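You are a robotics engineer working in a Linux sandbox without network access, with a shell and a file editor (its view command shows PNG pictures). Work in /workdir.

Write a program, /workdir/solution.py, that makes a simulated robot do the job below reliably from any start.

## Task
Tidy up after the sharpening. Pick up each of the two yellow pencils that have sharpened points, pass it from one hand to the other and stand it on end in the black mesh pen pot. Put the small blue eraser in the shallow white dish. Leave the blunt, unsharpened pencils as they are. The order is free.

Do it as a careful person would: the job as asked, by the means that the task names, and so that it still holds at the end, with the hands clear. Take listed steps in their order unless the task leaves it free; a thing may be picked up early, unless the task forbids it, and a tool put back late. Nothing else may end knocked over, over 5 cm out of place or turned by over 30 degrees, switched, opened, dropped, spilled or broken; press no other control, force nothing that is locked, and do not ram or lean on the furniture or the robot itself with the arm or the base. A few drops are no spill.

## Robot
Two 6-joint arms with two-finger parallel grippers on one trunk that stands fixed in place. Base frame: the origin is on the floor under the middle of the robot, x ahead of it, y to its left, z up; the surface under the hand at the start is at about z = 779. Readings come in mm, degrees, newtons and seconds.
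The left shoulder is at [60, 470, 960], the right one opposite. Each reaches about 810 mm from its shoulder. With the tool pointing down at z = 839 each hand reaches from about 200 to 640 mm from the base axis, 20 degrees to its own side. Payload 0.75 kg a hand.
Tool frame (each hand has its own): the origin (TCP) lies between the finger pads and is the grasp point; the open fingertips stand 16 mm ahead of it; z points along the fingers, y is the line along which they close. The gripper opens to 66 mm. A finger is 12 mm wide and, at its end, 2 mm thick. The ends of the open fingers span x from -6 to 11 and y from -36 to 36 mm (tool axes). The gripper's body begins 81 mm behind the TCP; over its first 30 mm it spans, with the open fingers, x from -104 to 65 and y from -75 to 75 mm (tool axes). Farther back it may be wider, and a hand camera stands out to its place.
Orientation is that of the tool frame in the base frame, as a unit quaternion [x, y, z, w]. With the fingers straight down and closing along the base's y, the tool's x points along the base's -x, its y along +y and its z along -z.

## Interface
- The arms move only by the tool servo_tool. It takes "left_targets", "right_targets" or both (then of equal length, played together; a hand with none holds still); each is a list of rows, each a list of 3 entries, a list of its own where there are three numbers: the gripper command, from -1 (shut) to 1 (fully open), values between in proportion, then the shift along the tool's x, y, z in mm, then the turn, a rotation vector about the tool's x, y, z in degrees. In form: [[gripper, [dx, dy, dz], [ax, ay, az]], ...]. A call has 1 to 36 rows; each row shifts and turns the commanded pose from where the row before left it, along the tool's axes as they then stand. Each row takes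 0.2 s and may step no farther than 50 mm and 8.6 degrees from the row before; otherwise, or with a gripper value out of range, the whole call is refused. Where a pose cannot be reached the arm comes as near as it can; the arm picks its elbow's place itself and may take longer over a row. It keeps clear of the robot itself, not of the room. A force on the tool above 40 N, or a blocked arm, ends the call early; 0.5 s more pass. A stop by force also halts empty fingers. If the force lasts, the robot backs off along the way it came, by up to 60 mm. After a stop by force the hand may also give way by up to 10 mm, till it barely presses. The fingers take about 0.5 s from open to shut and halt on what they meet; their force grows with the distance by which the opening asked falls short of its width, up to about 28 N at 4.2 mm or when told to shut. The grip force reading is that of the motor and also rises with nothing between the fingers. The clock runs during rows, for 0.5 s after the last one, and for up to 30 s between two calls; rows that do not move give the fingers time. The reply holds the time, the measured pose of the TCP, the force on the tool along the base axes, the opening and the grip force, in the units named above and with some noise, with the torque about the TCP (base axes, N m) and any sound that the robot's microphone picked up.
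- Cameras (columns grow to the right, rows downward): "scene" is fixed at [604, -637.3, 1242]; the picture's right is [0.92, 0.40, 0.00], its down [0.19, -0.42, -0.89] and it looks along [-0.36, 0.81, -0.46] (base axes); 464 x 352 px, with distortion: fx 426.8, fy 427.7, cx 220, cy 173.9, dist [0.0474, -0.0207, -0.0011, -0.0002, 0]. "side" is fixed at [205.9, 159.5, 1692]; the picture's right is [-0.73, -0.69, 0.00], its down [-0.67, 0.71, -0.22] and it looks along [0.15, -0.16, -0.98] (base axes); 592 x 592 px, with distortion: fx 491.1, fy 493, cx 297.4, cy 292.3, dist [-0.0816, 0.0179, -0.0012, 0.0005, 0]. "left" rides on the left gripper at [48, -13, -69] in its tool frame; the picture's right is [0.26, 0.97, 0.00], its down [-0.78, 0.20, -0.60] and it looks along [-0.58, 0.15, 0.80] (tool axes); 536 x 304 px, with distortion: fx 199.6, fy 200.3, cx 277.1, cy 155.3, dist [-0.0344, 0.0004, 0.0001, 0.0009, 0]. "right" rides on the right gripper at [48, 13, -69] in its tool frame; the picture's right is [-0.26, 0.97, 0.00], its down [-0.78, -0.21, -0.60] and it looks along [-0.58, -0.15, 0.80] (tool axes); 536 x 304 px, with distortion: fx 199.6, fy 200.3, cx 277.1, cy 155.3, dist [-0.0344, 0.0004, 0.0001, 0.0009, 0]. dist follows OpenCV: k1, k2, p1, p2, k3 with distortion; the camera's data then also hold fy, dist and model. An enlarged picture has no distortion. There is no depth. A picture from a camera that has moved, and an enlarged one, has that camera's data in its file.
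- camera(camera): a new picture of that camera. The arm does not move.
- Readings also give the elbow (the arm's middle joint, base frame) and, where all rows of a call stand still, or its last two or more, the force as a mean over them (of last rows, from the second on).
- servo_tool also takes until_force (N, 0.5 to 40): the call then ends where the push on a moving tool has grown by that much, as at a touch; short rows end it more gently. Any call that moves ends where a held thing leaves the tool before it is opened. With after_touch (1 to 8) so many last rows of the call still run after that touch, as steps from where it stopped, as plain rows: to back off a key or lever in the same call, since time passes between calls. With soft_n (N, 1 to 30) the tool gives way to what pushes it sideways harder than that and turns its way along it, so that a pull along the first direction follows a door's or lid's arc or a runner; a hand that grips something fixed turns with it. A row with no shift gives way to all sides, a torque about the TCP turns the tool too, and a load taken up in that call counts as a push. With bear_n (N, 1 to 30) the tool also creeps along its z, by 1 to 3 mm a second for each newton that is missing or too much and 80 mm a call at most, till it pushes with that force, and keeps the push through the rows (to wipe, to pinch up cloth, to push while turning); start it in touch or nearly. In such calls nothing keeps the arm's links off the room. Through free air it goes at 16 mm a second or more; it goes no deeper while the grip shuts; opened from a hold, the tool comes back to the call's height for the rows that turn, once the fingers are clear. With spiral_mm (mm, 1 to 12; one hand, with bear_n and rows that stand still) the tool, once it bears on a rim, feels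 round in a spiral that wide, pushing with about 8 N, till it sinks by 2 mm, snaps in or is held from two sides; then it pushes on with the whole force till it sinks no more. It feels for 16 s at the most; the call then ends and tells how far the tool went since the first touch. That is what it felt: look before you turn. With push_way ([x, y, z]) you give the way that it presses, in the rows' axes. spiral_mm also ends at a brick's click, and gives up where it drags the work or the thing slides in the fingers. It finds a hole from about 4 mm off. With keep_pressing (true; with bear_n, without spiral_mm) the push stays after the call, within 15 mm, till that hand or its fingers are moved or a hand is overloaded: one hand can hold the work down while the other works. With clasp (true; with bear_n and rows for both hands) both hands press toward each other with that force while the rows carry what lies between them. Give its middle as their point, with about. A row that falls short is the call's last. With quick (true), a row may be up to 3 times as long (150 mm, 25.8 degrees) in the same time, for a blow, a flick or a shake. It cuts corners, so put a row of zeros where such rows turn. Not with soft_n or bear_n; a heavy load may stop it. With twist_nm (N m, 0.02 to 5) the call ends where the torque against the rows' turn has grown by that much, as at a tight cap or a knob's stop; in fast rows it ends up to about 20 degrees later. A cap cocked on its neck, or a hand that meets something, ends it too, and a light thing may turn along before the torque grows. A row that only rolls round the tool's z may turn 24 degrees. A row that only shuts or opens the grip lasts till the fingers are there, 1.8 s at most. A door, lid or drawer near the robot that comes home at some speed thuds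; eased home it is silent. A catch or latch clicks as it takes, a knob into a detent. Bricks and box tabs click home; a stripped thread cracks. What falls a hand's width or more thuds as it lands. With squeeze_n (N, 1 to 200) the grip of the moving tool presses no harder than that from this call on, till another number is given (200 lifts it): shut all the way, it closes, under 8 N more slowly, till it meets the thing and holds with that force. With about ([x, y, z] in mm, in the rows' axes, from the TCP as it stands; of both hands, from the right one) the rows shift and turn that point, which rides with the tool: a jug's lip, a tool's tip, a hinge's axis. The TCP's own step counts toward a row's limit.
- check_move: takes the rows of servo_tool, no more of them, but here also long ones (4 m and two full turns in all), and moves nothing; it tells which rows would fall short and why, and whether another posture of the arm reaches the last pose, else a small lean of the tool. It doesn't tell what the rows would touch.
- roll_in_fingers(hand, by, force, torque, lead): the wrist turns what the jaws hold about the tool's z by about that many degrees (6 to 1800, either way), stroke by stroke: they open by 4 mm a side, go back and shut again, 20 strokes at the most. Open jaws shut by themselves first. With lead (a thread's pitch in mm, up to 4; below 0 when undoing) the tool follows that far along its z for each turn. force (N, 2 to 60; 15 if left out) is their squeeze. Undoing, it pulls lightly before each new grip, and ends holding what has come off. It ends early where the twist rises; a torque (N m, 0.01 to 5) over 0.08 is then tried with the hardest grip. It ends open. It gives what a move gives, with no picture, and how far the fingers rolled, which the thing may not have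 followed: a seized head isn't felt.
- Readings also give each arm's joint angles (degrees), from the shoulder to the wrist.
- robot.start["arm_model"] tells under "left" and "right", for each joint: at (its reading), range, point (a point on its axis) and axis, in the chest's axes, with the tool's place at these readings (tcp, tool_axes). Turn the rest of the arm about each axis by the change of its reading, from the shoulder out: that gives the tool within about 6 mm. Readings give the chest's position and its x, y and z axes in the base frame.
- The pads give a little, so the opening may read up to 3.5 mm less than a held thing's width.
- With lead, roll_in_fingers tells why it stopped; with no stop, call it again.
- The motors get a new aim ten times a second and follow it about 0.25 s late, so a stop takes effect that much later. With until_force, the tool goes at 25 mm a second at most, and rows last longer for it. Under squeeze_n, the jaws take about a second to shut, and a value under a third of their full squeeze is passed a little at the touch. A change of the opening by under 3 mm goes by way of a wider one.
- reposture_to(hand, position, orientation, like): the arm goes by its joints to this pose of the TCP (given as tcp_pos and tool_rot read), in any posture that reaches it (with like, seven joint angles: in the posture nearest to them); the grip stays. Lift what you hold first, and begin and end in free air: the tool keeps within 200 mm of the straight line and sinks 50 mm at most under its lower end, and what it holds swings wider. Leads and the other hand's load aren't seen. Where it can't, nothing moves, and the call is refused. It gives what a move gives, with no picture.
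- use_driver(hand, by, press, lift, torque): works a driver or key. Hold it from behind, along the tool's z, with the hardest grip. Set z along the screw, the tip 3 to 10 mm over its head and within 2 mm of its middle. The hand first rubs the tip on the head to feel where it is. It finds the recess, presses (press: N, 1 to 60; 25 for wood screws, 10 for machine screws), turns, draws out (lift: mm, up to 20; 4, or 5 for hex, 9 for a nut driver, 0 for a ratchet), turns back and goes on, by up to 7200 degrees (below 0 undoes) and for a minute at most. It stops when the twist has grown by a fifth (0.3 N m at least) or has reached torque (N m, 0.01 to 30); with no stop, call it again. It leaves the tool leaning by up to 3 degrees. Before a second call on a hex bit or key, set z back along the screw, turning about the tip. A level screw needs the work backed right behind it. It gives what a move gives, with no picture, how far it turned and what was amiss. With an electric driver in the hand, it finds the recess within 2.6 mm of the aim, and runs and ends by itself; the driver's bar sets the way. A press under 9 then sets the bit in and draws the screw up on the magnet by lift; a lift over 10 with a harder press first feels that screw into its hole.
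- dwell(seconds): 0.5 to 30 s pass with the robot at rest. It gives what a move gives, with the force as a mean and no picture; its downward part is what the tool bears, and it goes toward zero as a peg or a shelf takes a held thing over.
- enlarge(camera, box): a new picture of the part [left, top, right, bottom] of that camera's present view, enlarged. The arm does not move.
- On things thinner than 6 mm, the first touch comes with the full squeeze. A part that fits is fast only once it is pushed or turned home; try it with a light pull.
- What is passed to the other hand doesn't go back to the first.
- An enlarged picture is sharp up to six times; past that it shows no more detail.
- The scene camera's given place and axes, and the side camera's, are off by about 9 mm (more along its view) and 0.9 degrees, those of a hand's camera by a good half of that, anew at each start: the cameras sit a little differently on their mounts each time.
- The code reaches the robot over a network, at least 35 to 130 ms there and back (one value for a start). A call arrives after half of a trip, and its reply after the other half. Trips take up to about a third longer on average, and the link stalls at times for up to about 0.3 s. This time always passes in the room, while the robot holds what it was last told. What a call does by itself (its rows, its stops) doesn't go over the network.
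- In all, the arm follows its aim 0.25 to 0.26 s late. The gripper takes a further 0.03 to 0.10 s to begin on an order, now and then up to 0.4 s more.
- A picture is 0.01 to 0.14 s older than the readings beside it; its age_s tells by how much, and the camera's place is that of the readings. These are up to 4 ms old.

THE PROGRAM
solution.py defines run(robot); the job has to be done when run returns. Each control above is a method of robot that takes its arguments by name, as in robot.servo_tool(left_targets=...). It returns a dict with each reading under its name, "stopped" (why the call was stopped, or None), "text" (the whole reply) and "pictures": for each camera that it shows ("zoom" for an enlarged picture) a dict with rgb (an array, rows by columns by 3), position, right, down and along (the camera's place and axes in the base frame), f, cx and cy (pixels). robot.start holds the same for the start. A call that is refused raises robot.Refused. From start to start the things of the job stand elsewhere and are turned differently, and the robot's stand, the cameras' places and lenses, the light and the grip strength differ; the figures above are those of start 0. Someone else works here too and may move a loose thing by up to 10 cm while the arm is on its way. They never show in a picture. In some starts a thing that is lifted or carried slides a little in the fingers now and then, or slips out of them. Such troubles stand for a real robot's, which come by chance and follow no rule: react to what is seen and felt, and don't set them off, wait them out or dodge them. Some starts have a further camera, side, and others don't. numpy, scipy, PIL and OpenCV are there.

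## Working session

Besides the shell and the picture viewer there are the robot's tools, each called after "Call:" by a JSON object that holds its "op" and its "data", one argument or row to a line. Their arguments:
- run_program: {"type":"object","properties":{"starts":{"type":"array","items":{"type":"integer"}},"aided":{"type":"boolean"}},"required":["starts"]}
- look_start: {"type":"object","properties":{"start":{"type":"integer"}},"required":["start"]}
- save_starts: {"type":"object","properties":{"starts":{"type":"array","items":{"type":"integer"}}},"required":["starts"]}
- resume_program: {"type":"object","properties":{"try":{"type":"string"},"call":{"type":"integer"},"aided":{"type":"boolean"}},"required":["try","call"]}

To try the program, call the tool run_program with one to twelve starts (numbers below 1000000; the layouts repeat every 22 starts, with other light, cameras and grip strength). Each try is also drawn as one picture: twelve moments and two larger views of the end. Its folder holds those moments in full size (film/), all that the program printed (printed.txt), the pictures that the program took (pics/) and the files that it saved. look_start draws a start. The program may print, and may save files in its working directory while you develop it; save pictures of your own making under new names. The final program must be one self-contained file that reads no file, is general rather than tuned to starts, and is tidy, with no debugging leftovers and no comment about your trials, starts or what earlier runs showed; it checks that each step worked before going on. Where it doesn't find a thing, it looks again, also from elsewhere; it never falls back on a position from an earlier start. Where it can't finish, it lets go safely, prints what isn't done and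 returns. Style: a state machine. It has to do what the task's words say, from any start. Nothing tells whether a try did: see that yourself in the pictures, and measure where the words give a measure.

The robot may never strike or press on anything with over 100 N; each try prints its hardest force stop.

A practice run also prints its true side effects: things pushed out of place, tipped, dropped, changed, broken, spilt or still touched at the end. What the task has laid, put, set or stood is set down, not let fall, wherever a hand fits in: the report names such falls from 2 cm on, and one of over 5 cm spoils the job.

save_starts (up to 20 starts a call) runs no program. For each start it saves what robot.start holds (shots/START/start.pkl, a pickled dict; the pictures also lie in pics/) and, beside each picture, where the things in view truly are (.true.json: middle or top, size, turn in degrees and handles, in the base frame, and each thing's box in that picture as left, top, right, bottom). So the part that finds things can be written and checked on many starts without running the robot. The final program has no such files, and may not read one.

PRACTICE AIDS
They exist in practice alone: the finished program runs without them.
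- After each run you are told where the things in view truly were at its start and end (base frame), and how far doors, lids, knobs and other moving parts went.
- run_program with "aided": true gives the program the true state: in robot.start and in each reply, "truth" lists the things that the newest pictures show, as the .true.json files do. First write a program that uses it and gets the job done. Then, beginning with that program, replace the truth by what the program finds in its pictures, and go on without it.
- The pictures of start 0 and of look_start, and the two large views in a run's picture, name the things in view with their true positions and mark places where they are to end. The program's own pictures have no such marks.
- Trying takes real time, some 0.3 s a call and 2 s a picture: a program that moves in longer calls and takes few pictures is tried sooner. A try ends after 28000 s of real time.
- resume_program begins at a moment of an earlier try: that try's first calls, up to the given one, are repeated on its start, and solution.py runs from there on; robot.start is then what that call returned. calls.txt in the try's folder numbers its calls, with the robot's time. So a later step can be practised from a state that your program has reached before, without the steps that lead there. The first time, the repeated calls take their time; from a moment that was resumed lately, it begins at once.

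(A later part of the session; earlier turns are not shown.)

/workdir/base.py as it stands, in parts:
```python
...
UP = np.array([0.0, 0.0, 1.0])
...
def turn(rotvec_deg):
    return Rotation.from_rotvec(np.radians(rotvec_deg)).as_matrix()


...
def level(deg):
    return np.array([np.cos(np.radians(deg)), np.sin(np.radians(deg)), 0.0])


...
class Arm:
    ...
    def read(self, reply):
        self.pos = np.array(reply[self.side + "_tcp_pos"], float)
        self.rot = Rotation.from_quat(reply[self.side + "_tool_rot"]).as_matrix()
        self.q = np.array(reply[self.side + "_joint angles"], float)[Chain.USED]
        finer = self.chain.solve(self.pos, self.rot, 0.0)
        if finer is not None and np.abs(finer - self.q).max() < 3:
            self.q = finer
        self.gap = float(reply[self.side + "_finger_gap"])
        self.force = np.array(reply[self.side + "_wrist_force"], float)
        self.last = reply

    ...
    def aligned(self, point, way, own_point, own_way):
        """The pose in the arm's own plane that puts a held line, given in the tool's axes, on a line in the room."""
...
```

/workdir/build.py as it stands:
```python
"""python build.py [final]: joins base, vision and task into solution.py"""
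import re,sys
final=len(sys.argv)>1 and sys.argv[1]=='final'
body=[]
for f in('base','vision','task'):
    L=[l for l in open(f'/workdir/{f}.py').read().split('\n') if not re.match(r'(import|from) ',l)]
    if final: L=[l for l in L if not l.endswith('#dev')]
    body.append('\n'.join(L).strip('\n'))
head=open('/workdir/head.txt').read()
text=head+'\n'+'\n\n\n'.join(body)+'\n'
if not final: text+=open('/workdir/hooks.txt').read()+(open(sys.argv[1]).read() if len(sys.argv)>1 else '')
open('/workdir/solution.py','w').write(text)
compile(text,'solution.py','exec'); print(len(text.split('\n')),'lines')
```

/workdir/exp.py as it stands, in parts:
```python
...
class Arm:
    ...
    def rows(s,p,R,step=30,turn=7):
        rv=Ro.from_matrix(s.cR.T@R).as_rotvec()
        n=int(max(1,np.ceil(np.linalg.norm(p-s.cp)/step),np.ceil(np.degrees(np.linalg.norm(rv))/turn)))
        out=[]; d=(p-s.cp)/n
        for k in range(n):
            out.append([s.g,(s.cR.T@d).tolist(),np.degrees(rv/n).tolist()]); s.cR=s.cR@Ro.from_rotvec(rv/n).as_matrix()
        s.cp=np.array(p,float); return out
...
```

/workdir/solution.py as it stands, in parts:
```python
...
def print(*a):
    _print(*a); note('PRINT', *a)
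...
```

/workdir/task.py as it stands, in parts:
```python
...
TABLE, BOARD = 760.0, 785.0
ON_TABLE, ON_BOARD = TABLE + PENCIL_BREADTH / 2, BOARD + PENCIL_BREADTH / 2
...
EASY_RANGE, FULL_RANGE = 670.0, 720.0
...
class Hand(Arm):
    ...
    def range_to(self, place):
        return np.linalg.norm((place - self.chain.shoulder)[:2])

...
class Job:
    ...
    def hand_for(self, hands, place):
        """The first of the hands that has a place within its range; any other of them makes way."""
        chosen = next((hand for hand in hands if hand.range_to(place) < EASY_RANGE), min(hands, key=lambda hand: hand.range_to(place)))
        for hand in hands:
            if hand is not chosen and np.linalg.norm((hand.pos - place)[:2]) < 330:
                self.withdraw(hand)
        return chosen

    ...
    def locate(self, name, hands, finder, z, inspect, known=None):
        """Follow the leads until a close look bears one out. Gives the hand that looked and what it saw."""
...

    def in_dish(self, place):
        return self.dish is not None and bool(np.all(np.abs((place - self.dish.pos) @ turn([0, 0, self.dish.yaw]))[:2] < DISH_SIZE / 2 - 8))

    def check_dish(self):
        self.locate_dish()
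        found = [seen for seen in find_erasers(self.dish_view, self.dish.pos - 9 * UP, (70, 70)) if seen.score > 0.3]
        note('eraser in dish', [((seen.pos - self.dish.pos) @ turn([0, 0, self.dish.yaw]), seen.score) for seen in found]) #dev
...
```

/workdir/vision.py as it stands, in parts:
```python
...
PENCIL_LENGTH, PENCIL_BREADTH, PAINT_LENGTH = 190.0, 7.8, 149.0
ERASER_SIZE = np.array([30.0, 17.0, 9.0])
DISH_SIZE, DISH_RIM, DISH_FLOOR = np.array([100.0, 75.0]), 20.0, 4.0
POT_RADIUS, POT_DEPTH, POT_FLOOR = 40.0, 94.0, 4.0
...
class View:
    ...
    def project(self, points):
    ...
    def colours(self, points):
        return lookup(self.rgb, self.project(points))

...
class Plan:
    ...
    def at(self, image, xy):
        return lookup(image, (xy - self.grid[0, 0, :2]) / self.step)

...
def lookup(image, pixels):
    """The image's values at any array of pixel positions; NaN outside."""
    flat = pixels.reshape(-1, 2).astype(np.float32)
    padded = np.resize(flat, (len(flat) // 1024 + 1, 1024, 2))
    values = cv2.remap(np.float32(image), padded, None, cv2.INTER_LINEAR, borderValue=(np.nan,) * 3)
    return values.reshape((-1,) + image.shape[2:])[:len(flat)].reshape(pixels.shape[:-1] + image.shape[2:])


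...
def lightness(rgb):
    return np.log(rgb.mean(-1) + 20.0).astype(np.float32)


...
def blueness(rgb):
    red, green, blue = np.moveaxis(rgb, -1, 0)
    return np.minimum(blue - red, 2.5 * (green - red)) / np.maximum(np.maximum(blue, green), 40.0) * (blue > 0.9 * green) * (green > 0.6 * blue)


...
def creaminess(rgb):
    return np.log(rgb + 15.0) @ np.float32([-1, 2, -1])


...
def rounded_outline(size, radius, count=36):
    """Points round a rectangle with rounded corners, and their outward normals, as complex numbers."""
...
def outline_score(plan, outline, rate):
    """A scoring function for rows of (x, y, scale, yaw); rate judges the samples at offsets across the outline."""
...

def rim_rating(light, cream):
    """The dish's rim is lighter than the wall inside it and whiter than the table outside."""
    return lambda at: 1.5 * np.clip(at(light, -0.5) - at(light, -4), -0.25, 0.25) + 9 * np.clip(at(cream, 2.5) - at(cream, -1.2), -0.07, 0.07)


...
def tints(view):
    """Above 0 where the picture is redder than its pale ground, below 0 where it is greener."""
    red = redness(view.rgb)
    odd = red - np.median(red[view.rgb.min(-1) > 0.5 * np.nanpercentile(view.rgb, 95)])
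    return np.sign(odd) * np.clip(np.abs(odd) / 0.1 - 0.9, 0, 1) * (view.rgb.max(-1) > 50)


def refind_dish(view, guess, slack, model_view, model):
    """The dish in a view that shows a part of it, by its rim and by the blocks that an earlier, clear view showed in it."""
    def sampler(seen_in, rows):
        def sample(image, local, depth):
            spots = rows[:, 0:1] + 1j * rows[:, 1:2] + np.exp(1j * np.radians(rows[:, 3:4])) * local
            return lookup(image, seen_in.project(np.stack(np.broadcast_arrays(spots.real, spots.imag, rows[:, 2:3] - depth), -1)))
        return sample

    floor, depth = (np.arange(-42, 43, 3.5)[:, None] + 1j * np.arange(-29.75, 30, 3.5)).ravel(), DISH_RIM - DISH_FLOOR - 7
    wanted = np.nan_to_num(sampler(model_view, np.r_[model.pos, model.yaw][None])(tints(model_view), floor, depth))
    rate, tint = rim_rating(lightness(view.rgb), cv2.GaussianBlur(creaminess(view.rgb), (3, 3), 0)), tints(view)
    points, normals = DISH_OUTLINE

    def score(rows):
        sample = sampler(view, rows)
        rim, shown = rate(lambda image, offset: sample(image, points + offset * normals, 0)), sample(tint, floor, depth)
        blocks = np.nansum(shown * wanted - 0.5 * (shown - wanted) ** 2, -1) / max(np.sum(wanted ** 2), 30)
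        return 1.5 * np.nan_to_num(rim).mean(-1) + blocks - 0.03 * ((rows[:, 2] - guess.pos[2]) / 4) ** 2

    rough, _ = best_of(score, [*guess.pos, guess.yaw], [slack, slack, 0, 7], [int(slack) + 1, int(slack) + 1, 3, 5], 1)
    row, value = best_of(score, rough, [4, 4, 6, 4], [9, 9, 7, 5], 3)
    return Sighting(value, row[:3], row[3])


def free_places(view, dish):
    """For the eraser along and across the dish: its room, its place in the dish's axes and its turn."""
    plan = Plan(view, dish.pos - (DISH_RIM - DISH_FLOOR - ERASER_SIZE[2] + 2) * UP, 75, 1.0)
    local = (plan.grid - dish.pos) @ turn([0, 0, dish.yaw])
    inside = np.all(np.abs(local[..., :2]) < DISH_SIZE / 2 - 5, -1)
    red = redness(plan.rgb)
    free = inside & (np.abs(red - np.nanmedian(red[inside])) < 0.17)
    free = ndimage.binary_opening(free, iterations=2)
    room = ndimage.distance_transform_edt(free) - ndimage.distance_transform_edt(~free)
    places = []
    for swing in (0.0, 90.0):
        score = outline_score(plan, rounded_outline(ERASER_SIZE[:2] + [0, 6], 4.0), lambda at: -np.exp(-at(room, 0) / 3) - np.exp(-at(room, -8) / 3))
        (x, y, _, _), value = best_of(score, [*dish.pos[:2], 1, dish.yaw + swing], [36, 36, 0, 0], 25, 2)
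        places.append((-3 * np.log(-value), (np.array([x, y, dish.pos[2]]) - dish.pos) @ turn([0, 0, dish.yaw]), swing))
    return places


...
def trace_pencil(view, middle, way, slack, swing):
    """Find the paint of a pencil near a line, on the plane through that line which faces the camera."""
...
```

```bash
cd /workdir && python build.py final && (python -m pyflakes solution.py || true) 2>&1 | head; awk '{ if (length($0)>130) n++; if (length($0)>140) m++ } END {print n, m}' solution.py; awk 'length($0)>135 {print FILENAME":"FNR": "length($0)}' base.py vision.py task.py | wc -l; grep -nE "note\(|_dev|keep\(|mark\(|#" solution.py | cut -c1-170; python - <<'E'
import ast,re
src=open('/workdir/solution.py').read(); tree=ast.parse(src)
names=set()
for n in ast.walk(tree):
    if isinstance(n,(ast.FunctionDef,ast.ClassDef)): names.add(n.name)
    if isinstance(n,ast.Name) and isinstance(n.ctx,ast.Store): names.add(n.id)
    if isinstance(n,ast.Attribute) and isinstance(n.ctx,ast.Store): names.add(n.attr)
print([n for n in names if len(re.findall(r'\b'+n+r'\b',src))<2])
for f in ast.walk(tree):
    if isinstance(f,ast.FunctionDef):
        st={n.id for n in ast.walk(f) if isinstance(n,ast.Name) and isinstance(n.ctx,ast.Store)}|{a.arg for a in f.args.args}
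        ld={n.id for n in ast.walk(f) if isinstance(n,ast.Name) and isinstance(n.ctx,ast.Load)}
        if st-ld-{'_','self'}: print(f.name,st-ld-{'_','self'})
E
```

```text
1484 lines
python3.13: No module named pyflakes
24 4
14
246:# Sizes of the things, in mm.
692:# Levels and the part of the bench that is searched, in the base frame.
698:TALL_FROM_Y, OVER_TALL = 200.0, TABLE + 205    # the sharpener stands on the left, so looks there are taken from higher up
700:# Places in the tool's axes.
704:LOW_GRIP, HIGH_GRIP = -45.0, 62.0    # from the pencil's middle up to the giving and to the taking hand
705:TAKING_TILT, LEAN = 74.0, 13.0       # the pencil is set down leaning away from the hand, so that it settles that way
706:# Grips on a lying pencil, as offsets from its middle and tilts: to pass it, to stand it, and only to fetch it nearer.
849:        self.relayed = False     # the eraser has just been laid down for the left hand
850:        self.dish_view = None    # the picture in which the dish was found
851:        self.lifted = 0          # how often a pencil has been picked up
852:        self.passed = 0          # pencils that have been passed
853:        self.put_away = 0        # pencils that have been let go in the pot or seen there
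854:        self.untouched = None    # the pencil that lay beside the one that was picked up
855:        self.lost_at = None      # where a pencil was last held
856:        self.standing = []       # foot and direction of the pencils in the pot, from the middle of its floor
857:        self.bare = []           # places where a pencil lay before it was first picked up
858:        self.tried = []          # places where a hand has gone for a pencil
878:    # Moving without touching anything
934:    # Finding things
1062:    # Picking up and setting down
1164:    # Watching the pot with the right hand's camera
1227:    # The states
['pass_pencil', 'finish', 'choose', 'force', 'stand_pencil', 'check_dish', 'pick_pencil', 'recover', 'pick_eraser', 'lay_down', 'place_eraser', 'survey', 'check_pot']
```

```bash
cd /workdir && awk 'length($0)>120' solution.py | wc -l; awk 'length($0)>128 && $0 !~ /#dev$/ {print FILENAME":"FNR":"$0}' base.py vision.py task.py
```

```text
62
base.py:62:        self.sign = np.sign([axes[0, 2], axes[1] @ across, axes[2] @ across, axes[3] @ fore, axes[4] @ across, axes[5] @ tool[2]])
base.py:226:        """Go to the last aim by the joints. That finishes rows that fell short, and makes the commanded pose known again after a stop."""
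base.py:231:        reply = self.robot.reposture_to(hand=self.side, position=pos.tolist(), orientation=Rotation.from_matrix(rot).as_quat().tolist(),
vision.py:108:    return np.minimum(blue - red, 2.5 * (green - red)) / np.maximum(np.maximum(blue, green), 40.0) * (blue > 0.9 * green) * (green > 0.6 * blue)
vision.py:170:    score = outline_score(plan, POT_OUTLINE, lambda at: np.clip(2 * (at(light, 8) - np.fmax(at(light, -8), at(light, -22))), -1, 1))
vision.py:179:    score = outline_score(plan, POT_OUTLINE, lambda at: np.clip(np.minimum(at(light, 5), at(light, -5)) - at(light, 0), -0.2, 0.6))
vision.py:206:    """The dish is pale, its wall a little darker than the table, and it holds coloured blocks. The places are on the rim's level."""
vision.py:217:    return lambda at: 1.5 * np.clip(at(light, -0.5) - at(light, -4), -0.25, 0.25) + 9 * np.clip(at(cream, 2.5) - at(cream, -1.2), -0.07, 0.07)
vision.py:222:    score = outline_score(plan, DISH_OUTLINE, rim_rating(lightness(plan.rgb), cv2.GaussianBlur(creaminess(plan.rgb), (3, 3), 0)))
vision.py:239:            return lookup(image, seen_in.project(np.stack(np.broadcast_arrays(spots.real, spots.imag, rows[:, 2:3] - depth), -1)))
vision.py:269:        score = outline_score(plan, rounded_outline(ERASER_SIZE[:2] + [0, 6], 4.0), lambda at: -np.exp(-at(room, 0) / 3) - np.exp(-at(room, -8) / 3))
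vision.py:295:    blue = np.nan_to_num(blueness(view.colours(middle + s[:, None, None] * way + np.arange(-4.0, 5.0)[:, None] * across))).mean(-1)
vision.py:347:    beyond = [np.sort(np.r_[part, np.zeros(6)])[-6] for part in (red[max(first - 24, 0):max(first - 5, 0)], red[last + 6:last + 25])]
vision.py:352:    """Where the top of a pencil's paint truly is, from the width that the paint, which may be overexposed, shows just under it."""
vision.py:402:        return inside * np.prod([np.nan_to_num(lookup(image, view.project(points))).mean(-1) for view, image in zip(views, blurred)], 0)
vision.py:414:            breadths.append(np.sum(ndimage.binary_closing(profile > ground + max(0.35 * (peak - ground), 0.12), np.ones(14))) / 4)
vision.py:426:    corners = np.array([[6.0 + 3.5 * share, 9.5 * share, -back], [6.0, 0, 0], [-3.9, 0, 0], [-3.9 - 6.6 * share, 1.8 * share, -back]])
vision.py:441:    edges = np.array([[np.linspace(a, b, 10)[1:-1] for a, b in zip(side[:-1], side[1:])] for side in finger_corners(FULL_GAP, 18.0)])
task.py:10:SWEEP = np.array([(470, -130), (480, -290), (330, -200), (610, -170), (340, 130), (480, 130), (610, 80), (450, 0), (300, -10), (470, 250)])
task.py:94:                bodies.append(np.array([middle + end * way + [0, side * (self.gap / 2 + 3), 0] for end in ends for side in (-1, 1)]))
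task.py:262:        chosen = next((hand for hand in hands if hand.range_to(place) < EASY_RANGE), min(hands, key=lambda hand: hand.range_to(place)))
task.py:402:        options = [(cost + more, place, yaw, tilt) for cost, place, yaw in choices for more, tilt in self.grip_options(hand, place, yaw, tilts)]
task.py:518:        """The foot and direction of the pencil in the left hand, from the middle of the pot's floor, and how the pot was last seen."""
task.py:524:            trace = trace_pencil(view, left.pos + left.rot @ left.held.middle - rim + POT_DEPTH * UP, left.rot @ left.held.way, 50, 18)
task.py:601:        """A pencil that has been passed stays with the left hand. Any other goes to the right hand, and is fetched for it if need be."""
task.py:607:        looker, seen = self.locate("sharpened pencil", [left, right] if lost_after_pass and not self.untouched else [right, left],
task.py:675:            return left.aligned(self.pot + place + height * UP, lean, left.held.middle - PENCIL_LENGTH / 2 * left.held.way, left.held.way)
task.py:729:        hand, self.eraser = self.locate("blue eraser", hands, find_erasers, BOARD + ERASER_SIZE[2] / 2, self.inspect_eraser, self.eraser)
task.py:736:        """Lay what a hand holds on a bare place within the range of both hands. That is how the eraser gets to the left hand."""
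task.py:788:        return self.dish is not None and bool(np.all(np.abs((place - self.dish.pos) @ turn([0, 0, self.dish.yaw]))[:2] < DISH_SIZE / 2 - 8))
```

```bash
cd /workdir && cp base.py old/base_027.py && cp vision.py old/vision_027.py && python - <<'E'
def edit(name, pairs):
    t=open(name).read()
    for a,b in pairs:
        assert t.count(a)==1,(name,t.count(a),a)
        t=t.replace(a,b)
    open(name,'w').write(t)
edit('base.py',[
('''np.sign([axes[0, 2], axes[1] @ across, axes[2] @ across, axes[3] @ fore, axes[4] @ across, axes[5] @ tool[2]])''',
 '''np.sign(np.sum(axes * [UP, across, across, fore, across, tool[2]], 1))'''),
('''"""Go to the last aim by the joints. That finishes rows that fell short, and makes the commanded pose known again after a stop."""''',
 '''"""Go to the last aim by the joints. That finishes rows that fell short, and makes the commanded pose known again."""'''),
('''position=pos.tolist(), orientation=Rotation.from_matrix(rot).as_quat().tolist(),
                                        like=np.insert(q, 2, 0.0).tolist())''',
 '''position=pos.tolist(), like=np.insert(q, 2, 0.0).tolist(),
                                        orientation=Rotation.from_matrix(rot).as_quat().tolist())'''),
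('''        self.force = np.array(reply[self.side + "_wrist_force"], float)
''','''        self.force = np.array(reply[self.side + "_wrist_force"], float) #dev
'''),
])
edit('vision.py',[
('''    return np.minimum(blue - red, 2.5 * (green - red)) / np.maximum(np.maximum(blue, green), 40.0) * (blue > 0.9 * green) * (green > 0.6 * blue)''',
 '''    sky_blue = (blue > 0.9 * green) & (green > 0.6 * blue)
    return np.minimum(blue - red, 2.5 * (green - red)) / np.maximum(np.maximum(blue, green), 40.0) * sky_blue'''),
('''POT_OUTLINE, lambda at: np.clip(2 * (at(light, 8) - np.fmax''','''POT_OUTLINE,
                          lambda at: np.clip(2 * (at(light, 8) - np.fmax'''),
('''POT_OUTLINE, lambda at: np.clip(np.minimum(at(light, 5)''','''POT_OUTLINE,
                          lambda at: np.clip(np.minimum(at(light, 5)'''),
('''"""The dish is pale, its wall a little darker than the table, and it holds coloured blocks. The places are on the rim's level."""''',
 '''"""The dish is pale, its wall a little darker than the table, and it holds coloured blocks. The places are at its rim."""'''),
('''def rim_rating(light, cream):
    """The dish's rim is lighter than the wall inside it and whiter than the table outside."""
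    return lambda at: 1.5 * np.clip(at(light, -0.5) - at(light, -4), -0.25, 0.25) + 9 * np.clip(at(cream, 2.5) - at(cream, -1.2), -0.07, 0.07)''',
 '''def rim_rating(rgb):
    """The dish's rim is lighter than the wall inside it and whiter than the table outside."""
    light, cream = lightness(rgb), cv2.GaussianBlur(creaminess(rgb), (3, 3), 0)
    return lambda at: (1.5 * np.clip(at(light, -0.5) - at(light, -4), -0.25, 0.25)
                       + 9 * np.clip(at(cream, 2.5) - at(cream, -1.2), -0.07, 0.07))'''),
('''rim_rating(lightness(plan.rgb), cv2.GaussianBlur(creaminess(plan.rgb), (3, 3), 0)))''','''rim_rating(plan.rgb))'''),
('''rim_rating(lightness(view.rgb), cv2.GaussianBlur(creaminess(view.rgb), (3, 3), 0)), tints(view)''','''rim_rating(view.rgb), tints(view)'''),
('''            return lookup(image, seen_in.project(np.stack(np.broadcast_arrays(spots.real, spots.imag, rows[:, 2:3] - depth), -1)))''',
 '''            places = np.stack(np.broadcast_arrays(spots.real, spots.imag, rows[:, 2:3] - depth), -1)
            return lookup(image, seen_in.project(places))'''),
('''    places = []
    for swing in (0.0, 90.0):
        score = outline_score(plan, rounded_outline(ERASER_SIZE[:2] + [0, 6], 4.0), lambda at: -np.exp(-at(room, 0) / 3) - np.exp(-at(room, -8) / 3))
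''','''    score = outline_score(plan, rounded_outline(ERASER_SIZE[:2] + [0, 6], 4.0),
                          lambda at: -np.exp(-at(room, 0) / 3) - np.exp(-at(room, -8) / 3))
    places = []
    for swing in (0.0, 90.0):
'''),
('''    blue = np.nan_to_num(blueness(view.colours(middle + s[:, None, None] * way + np.arange(-4.0, 5.0)[:, None] * across))).mean(-1)''',
 '''    strip = view.colours(middle + s[:, None, None] * way + np.arange(-4.0, 5.0)[:, None] * across)
    blue = np.nan_to_num(blueness(strip)).mean(-1)'''),
('''    beyond = [np.sort(np.r_[part, np.zeros(6)])[-6] for part in (red[max(first - 24, 0):max(first - 5, 0)], red[last + 6:last + 25])]''',
 '''    past_ends = red[max(first - 24, 0):max(first - 5, 0)], red[last + 6:last + 25]
    beyond = [np.sort(np.r_[part, np.zeros(6)])[-6] for part in past_ends]'''),
('''"""Where the top of a pencil's paint truly is, from the width that the paint, which may be overexposed, shows just under it."""''',
 '''"""Where the top of a pencil's paint truly is, from the width that the paint, overexposed or not, shows under it."""'''),
('''        return inside * np.prod([np.nan_to_num(lookup(image, view.project(points))).mean(-1) for view, image in zip(views, blurred)], 0)''',
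 '''        shares = [np.nan_to_num(lookup(image, view.project(points))).mean(-1) for view, image in zip(views, blurred)]
        return inside * np.prod(shares, 0)'''),
('''            breadths.append(np.sum(ndimage.binary_closing(profile > ground + max(0.35 * (peak - ground), 0.12), np.ones(14))) / 4)''',
 '''            painted = profile > ground + max(0.35 * (peak - ground), 0.12)
            breadths.append(np.sum(ndimage.binary_closing(painted, np.ones(14))) / 4)'''),
('''[6.0, 0, 0], [-3.9, 0, 0], [-3.9 - 6.6''','''[6.0, 0, 0],
                        [-3.9, 0, 0], [-3.9 - 6.6'''),
('''zip(side[:-1], side[1:])] for side in finger_corners''','''zip(side[:-1], side[1:])]
                      for side in finger_corners'''),
])
edit('task.py',[
('''(610, -170), (340, 130), (480, 130)''','''(610, -170), (340, 130),
                  (480, 130)'''),
('''                bodies.append(np.array([middle + end * way + [0, side * (self.gap / 2 + 3), 0] for end in ends for side in (-1, 1)]))''',
 '''                aside = np.array([0, self.gap / 2 + 3, 0])
                bodies.append(np.array([middle + end * way + side * aside for end in ends for side in (-1, 1)]))'''),
('''        chosen = next((hand for hand in hands if hand.range_to(place) < EASY_RANGE), min(hands, key=lambda hand: hand.range_to(place)))''',
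 '''        chosen = min(hands, key=lambda hand: max(hand.range_to(place), EASY_RANGE))'''),
('''"""The first of the hands that has a place within its range; any other of them makes way."""''',
 '''"""The first of the hands that has a place within easy range, or else the nearest; any other of them makes way."""'''),
('''for cost, place, yaw in choices for more, tilt''','''for cost, place, yaw in choices
                   for more, tilt'''),
('''"""The foot and direction of the pencil in the left hand, from the middle of the pot's floor, and how the pot was last seen."""''',
 '''"""The foot and direction of the held pencil, from the middle of the pot's floor, and how the pot was last seen."""'''),
('''            trace = trace_pencil(view, left.pos + left.rot @ left.held.middle - rim + POT_DEPTH * UP, left.rot @ left.held.way, 50, 18)''',
 '''            middle = left.pos + left.rot @ left.held.middle - rim + POT_DEPTH * UP
            trace = trace_pencil(view, middle, left.rot @ left.held.way, 50, 18)'''),
('''"""A pencil that has been passed stays with the left hand. Any other goes to the right hand, and is fetched for it if need be."""''',
 '''"""A pencil that has been passed stays with the left hand. Any other is for the right, and is fetched if need be."""'''),
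('''        looker, seen = self.locate("sharpened pencil", [left, right] if lost_after_pass and not self.untouched else [right, left],
                                   self.lying_pencils, ON_BOARD, self.inspect_pencil, known)''',
 '''        hands = [left, right] if lost_after_pass and not self.untouched else [right, left]
        looker, seen = self.locate("sharpened pencil", hands, self.lying_pencils, ON_BOARD, self.inspect_pencil, known)'''),
('''            return left.aligned(self.pot + place + height * UP, lean, left.held.middle - PENCIL_LENGTH / 2 * left.held.way, left.held.way)''',
 '''            own_foot = left.held.middle - PENCIL_LENGTH / 2 * left.held.way
            return left.aligned(self.pot + place + height * UP, lean, own_foot, left.held.way)'''),
('''        hand, self.eraser = self.locate("blue eraser", hands, find_erasers, BOARD + ERASER_SIZE[2] / 2, self.inspect_eraser, self.eraser)''',
 '''        z = BOARD + ERASER_SIZE[2] / 2
        hand, self.eraser = self.locate("blue eraser", hands, find_erasers, z, self.inspect_eraser, self.eraser)'''),
('''"""Lay what a hand holds on a bare place within the range of both hands. That is how the eraser gets to the left hand."""''',
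 '''"""Lay what a hand holds on a bare place in the range of both hands. That is how the eraser gets to the left hand."""'''),
('''        return self.dish is not None and bool(np.all(np.abs((place - self.dish.pos) @ turn([0, 0, self.dish.yaw]))[:2] < DISH_SIZE / 2 - 8))''',
 '''        local = (place - self.dish.pos) @ turn([0, 0, self.dish.yaw])
        return bool(np.all(np.abs(local[:2]) < DISH_SIZE / 2 - 8))'''),
('''    def in_dish(self, place):
        local = (place - self.dish.pos) @ turn([0, 0, self.dish.yaw])
        return bool(np.all(np.abs(local[:2]) < DISH_SIZE / 2 - 8))

''',''),
('''    # Picking up and setting down
''','''    def in_dish(self, place):
        local = (place - self.dish.pos) @ turn([0, 0, self.dish.yaw])
        return bool(np.all(np.abs(local[:2]) < DISH_SIZE / 2 - 8))

    # Picking up and setting down
'''),
])
E
python build.py final; awk 'length($0)>128' solution.py; sed -n '/    def choose(self)/,/    def pass_pencil/p' solution.py
```

```text
1503 lines
    def choose(self):
        left, right = self.hands
        held = left.held or right.held
        if not held and (self.pot is None and self.tries["pencil"] > 0 or self.dish is None and self.tries["eraser"] > 0):
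            return State.SURVEY
        if held:
            self.task = held.name
        elif self.tries["pencil"] > 0 and (self.pot_changed or len(self.standing) < PENCILS_WANTED):
            self.task = "pencil"
        elif self.tries["eraser"] > 0 and not self.eraser_done:
            self.task = "eraser"
        else:
            return State.FINISH
        if self.task == "pencil" and self.pot_changed and not held:
            return State.CHECK_POT
        self.tries[self.task] -= 1
        if not held:
            return State.PICK_PENCIL if self.task == "pencil" else State.PICK_ERASER
        holder = left if left.held else right
        holder.hold_tries -= 1
        if self.tries[self.task] < 0 or holder.hold_tries < 0:
            return State.LAY_DOWN
        if self.task == "eraser":
            return State.PLACE_ERASER if left.held and self.dish else State.LAY_DOWN
        return State.PASS_PENCIL if right.held else State.STAND_PENCIL

    def pick_pencil(self):
        """A pencil that has been passed stays with the left hand. Any other is for the right, and is fetched if need be."""
        left, right = self.hands
        left.grip = right.grip = 1.0
        self.pot_changed = self.put_away > len(self.standing)
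        lost_after_pass = self.passed > self.put_away or self.passed == PENCILS_WANTED
        known = self.untouched or (None if self.lost_at is None else Sighting(1.0, np.r_[self.lost_at[:2], ON_BOARD], 0.0))
        hands = [left, right] if lost_after_pass and not self.untouched else [right, left]
        looker, seen = self.locate("sharpened pencil", hands, self.lying_pencils, ON_BOARD, self.inspect_pencil, known)
        fresh = self.is_fresh(seen)
        plans = [(right, GIVING_GRIPS, State.PASS_PENCIL), (left, FETCHING_GRIPS, State.LAY_DOWN)]
        for hand, grips, onward in [(left, STANDING_GRIPS, State.STAND_PENCIL)] if lost_after_pass and not fresh else plans:
            if grip := self.pencil_grip(hand, seen, *grips):
                break
        else:
            raise NotFound("no grip on the pencil was found")
        if hand is not looker:
            self.withdraw(looker)
        middle, way = self.take_pencil(hand, seen, grip)
        if fresh and self.lifted:
            self.untouched = None
        self.lifted, self.lost_at = self.lifted + 1, middle
        if fresh and middle[2] > BOARD - 4:
            self.bare += [middle + along * way for along in (-63, -45, -20, 5)]
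        if onward is State.LAY_DOWN:
            hand.hold_tries = 0
        self.rise(hand, middle[2] + 90)
        return onward

    def pass_pencil(self):
```

```bash
cd /workdir && cp solution.py old/solution_028_final.py && cp task.py old/task_028.py && cp base.py old/base_028.py && cp vision.py old/vision_028.py
```

```text
(no output)
```

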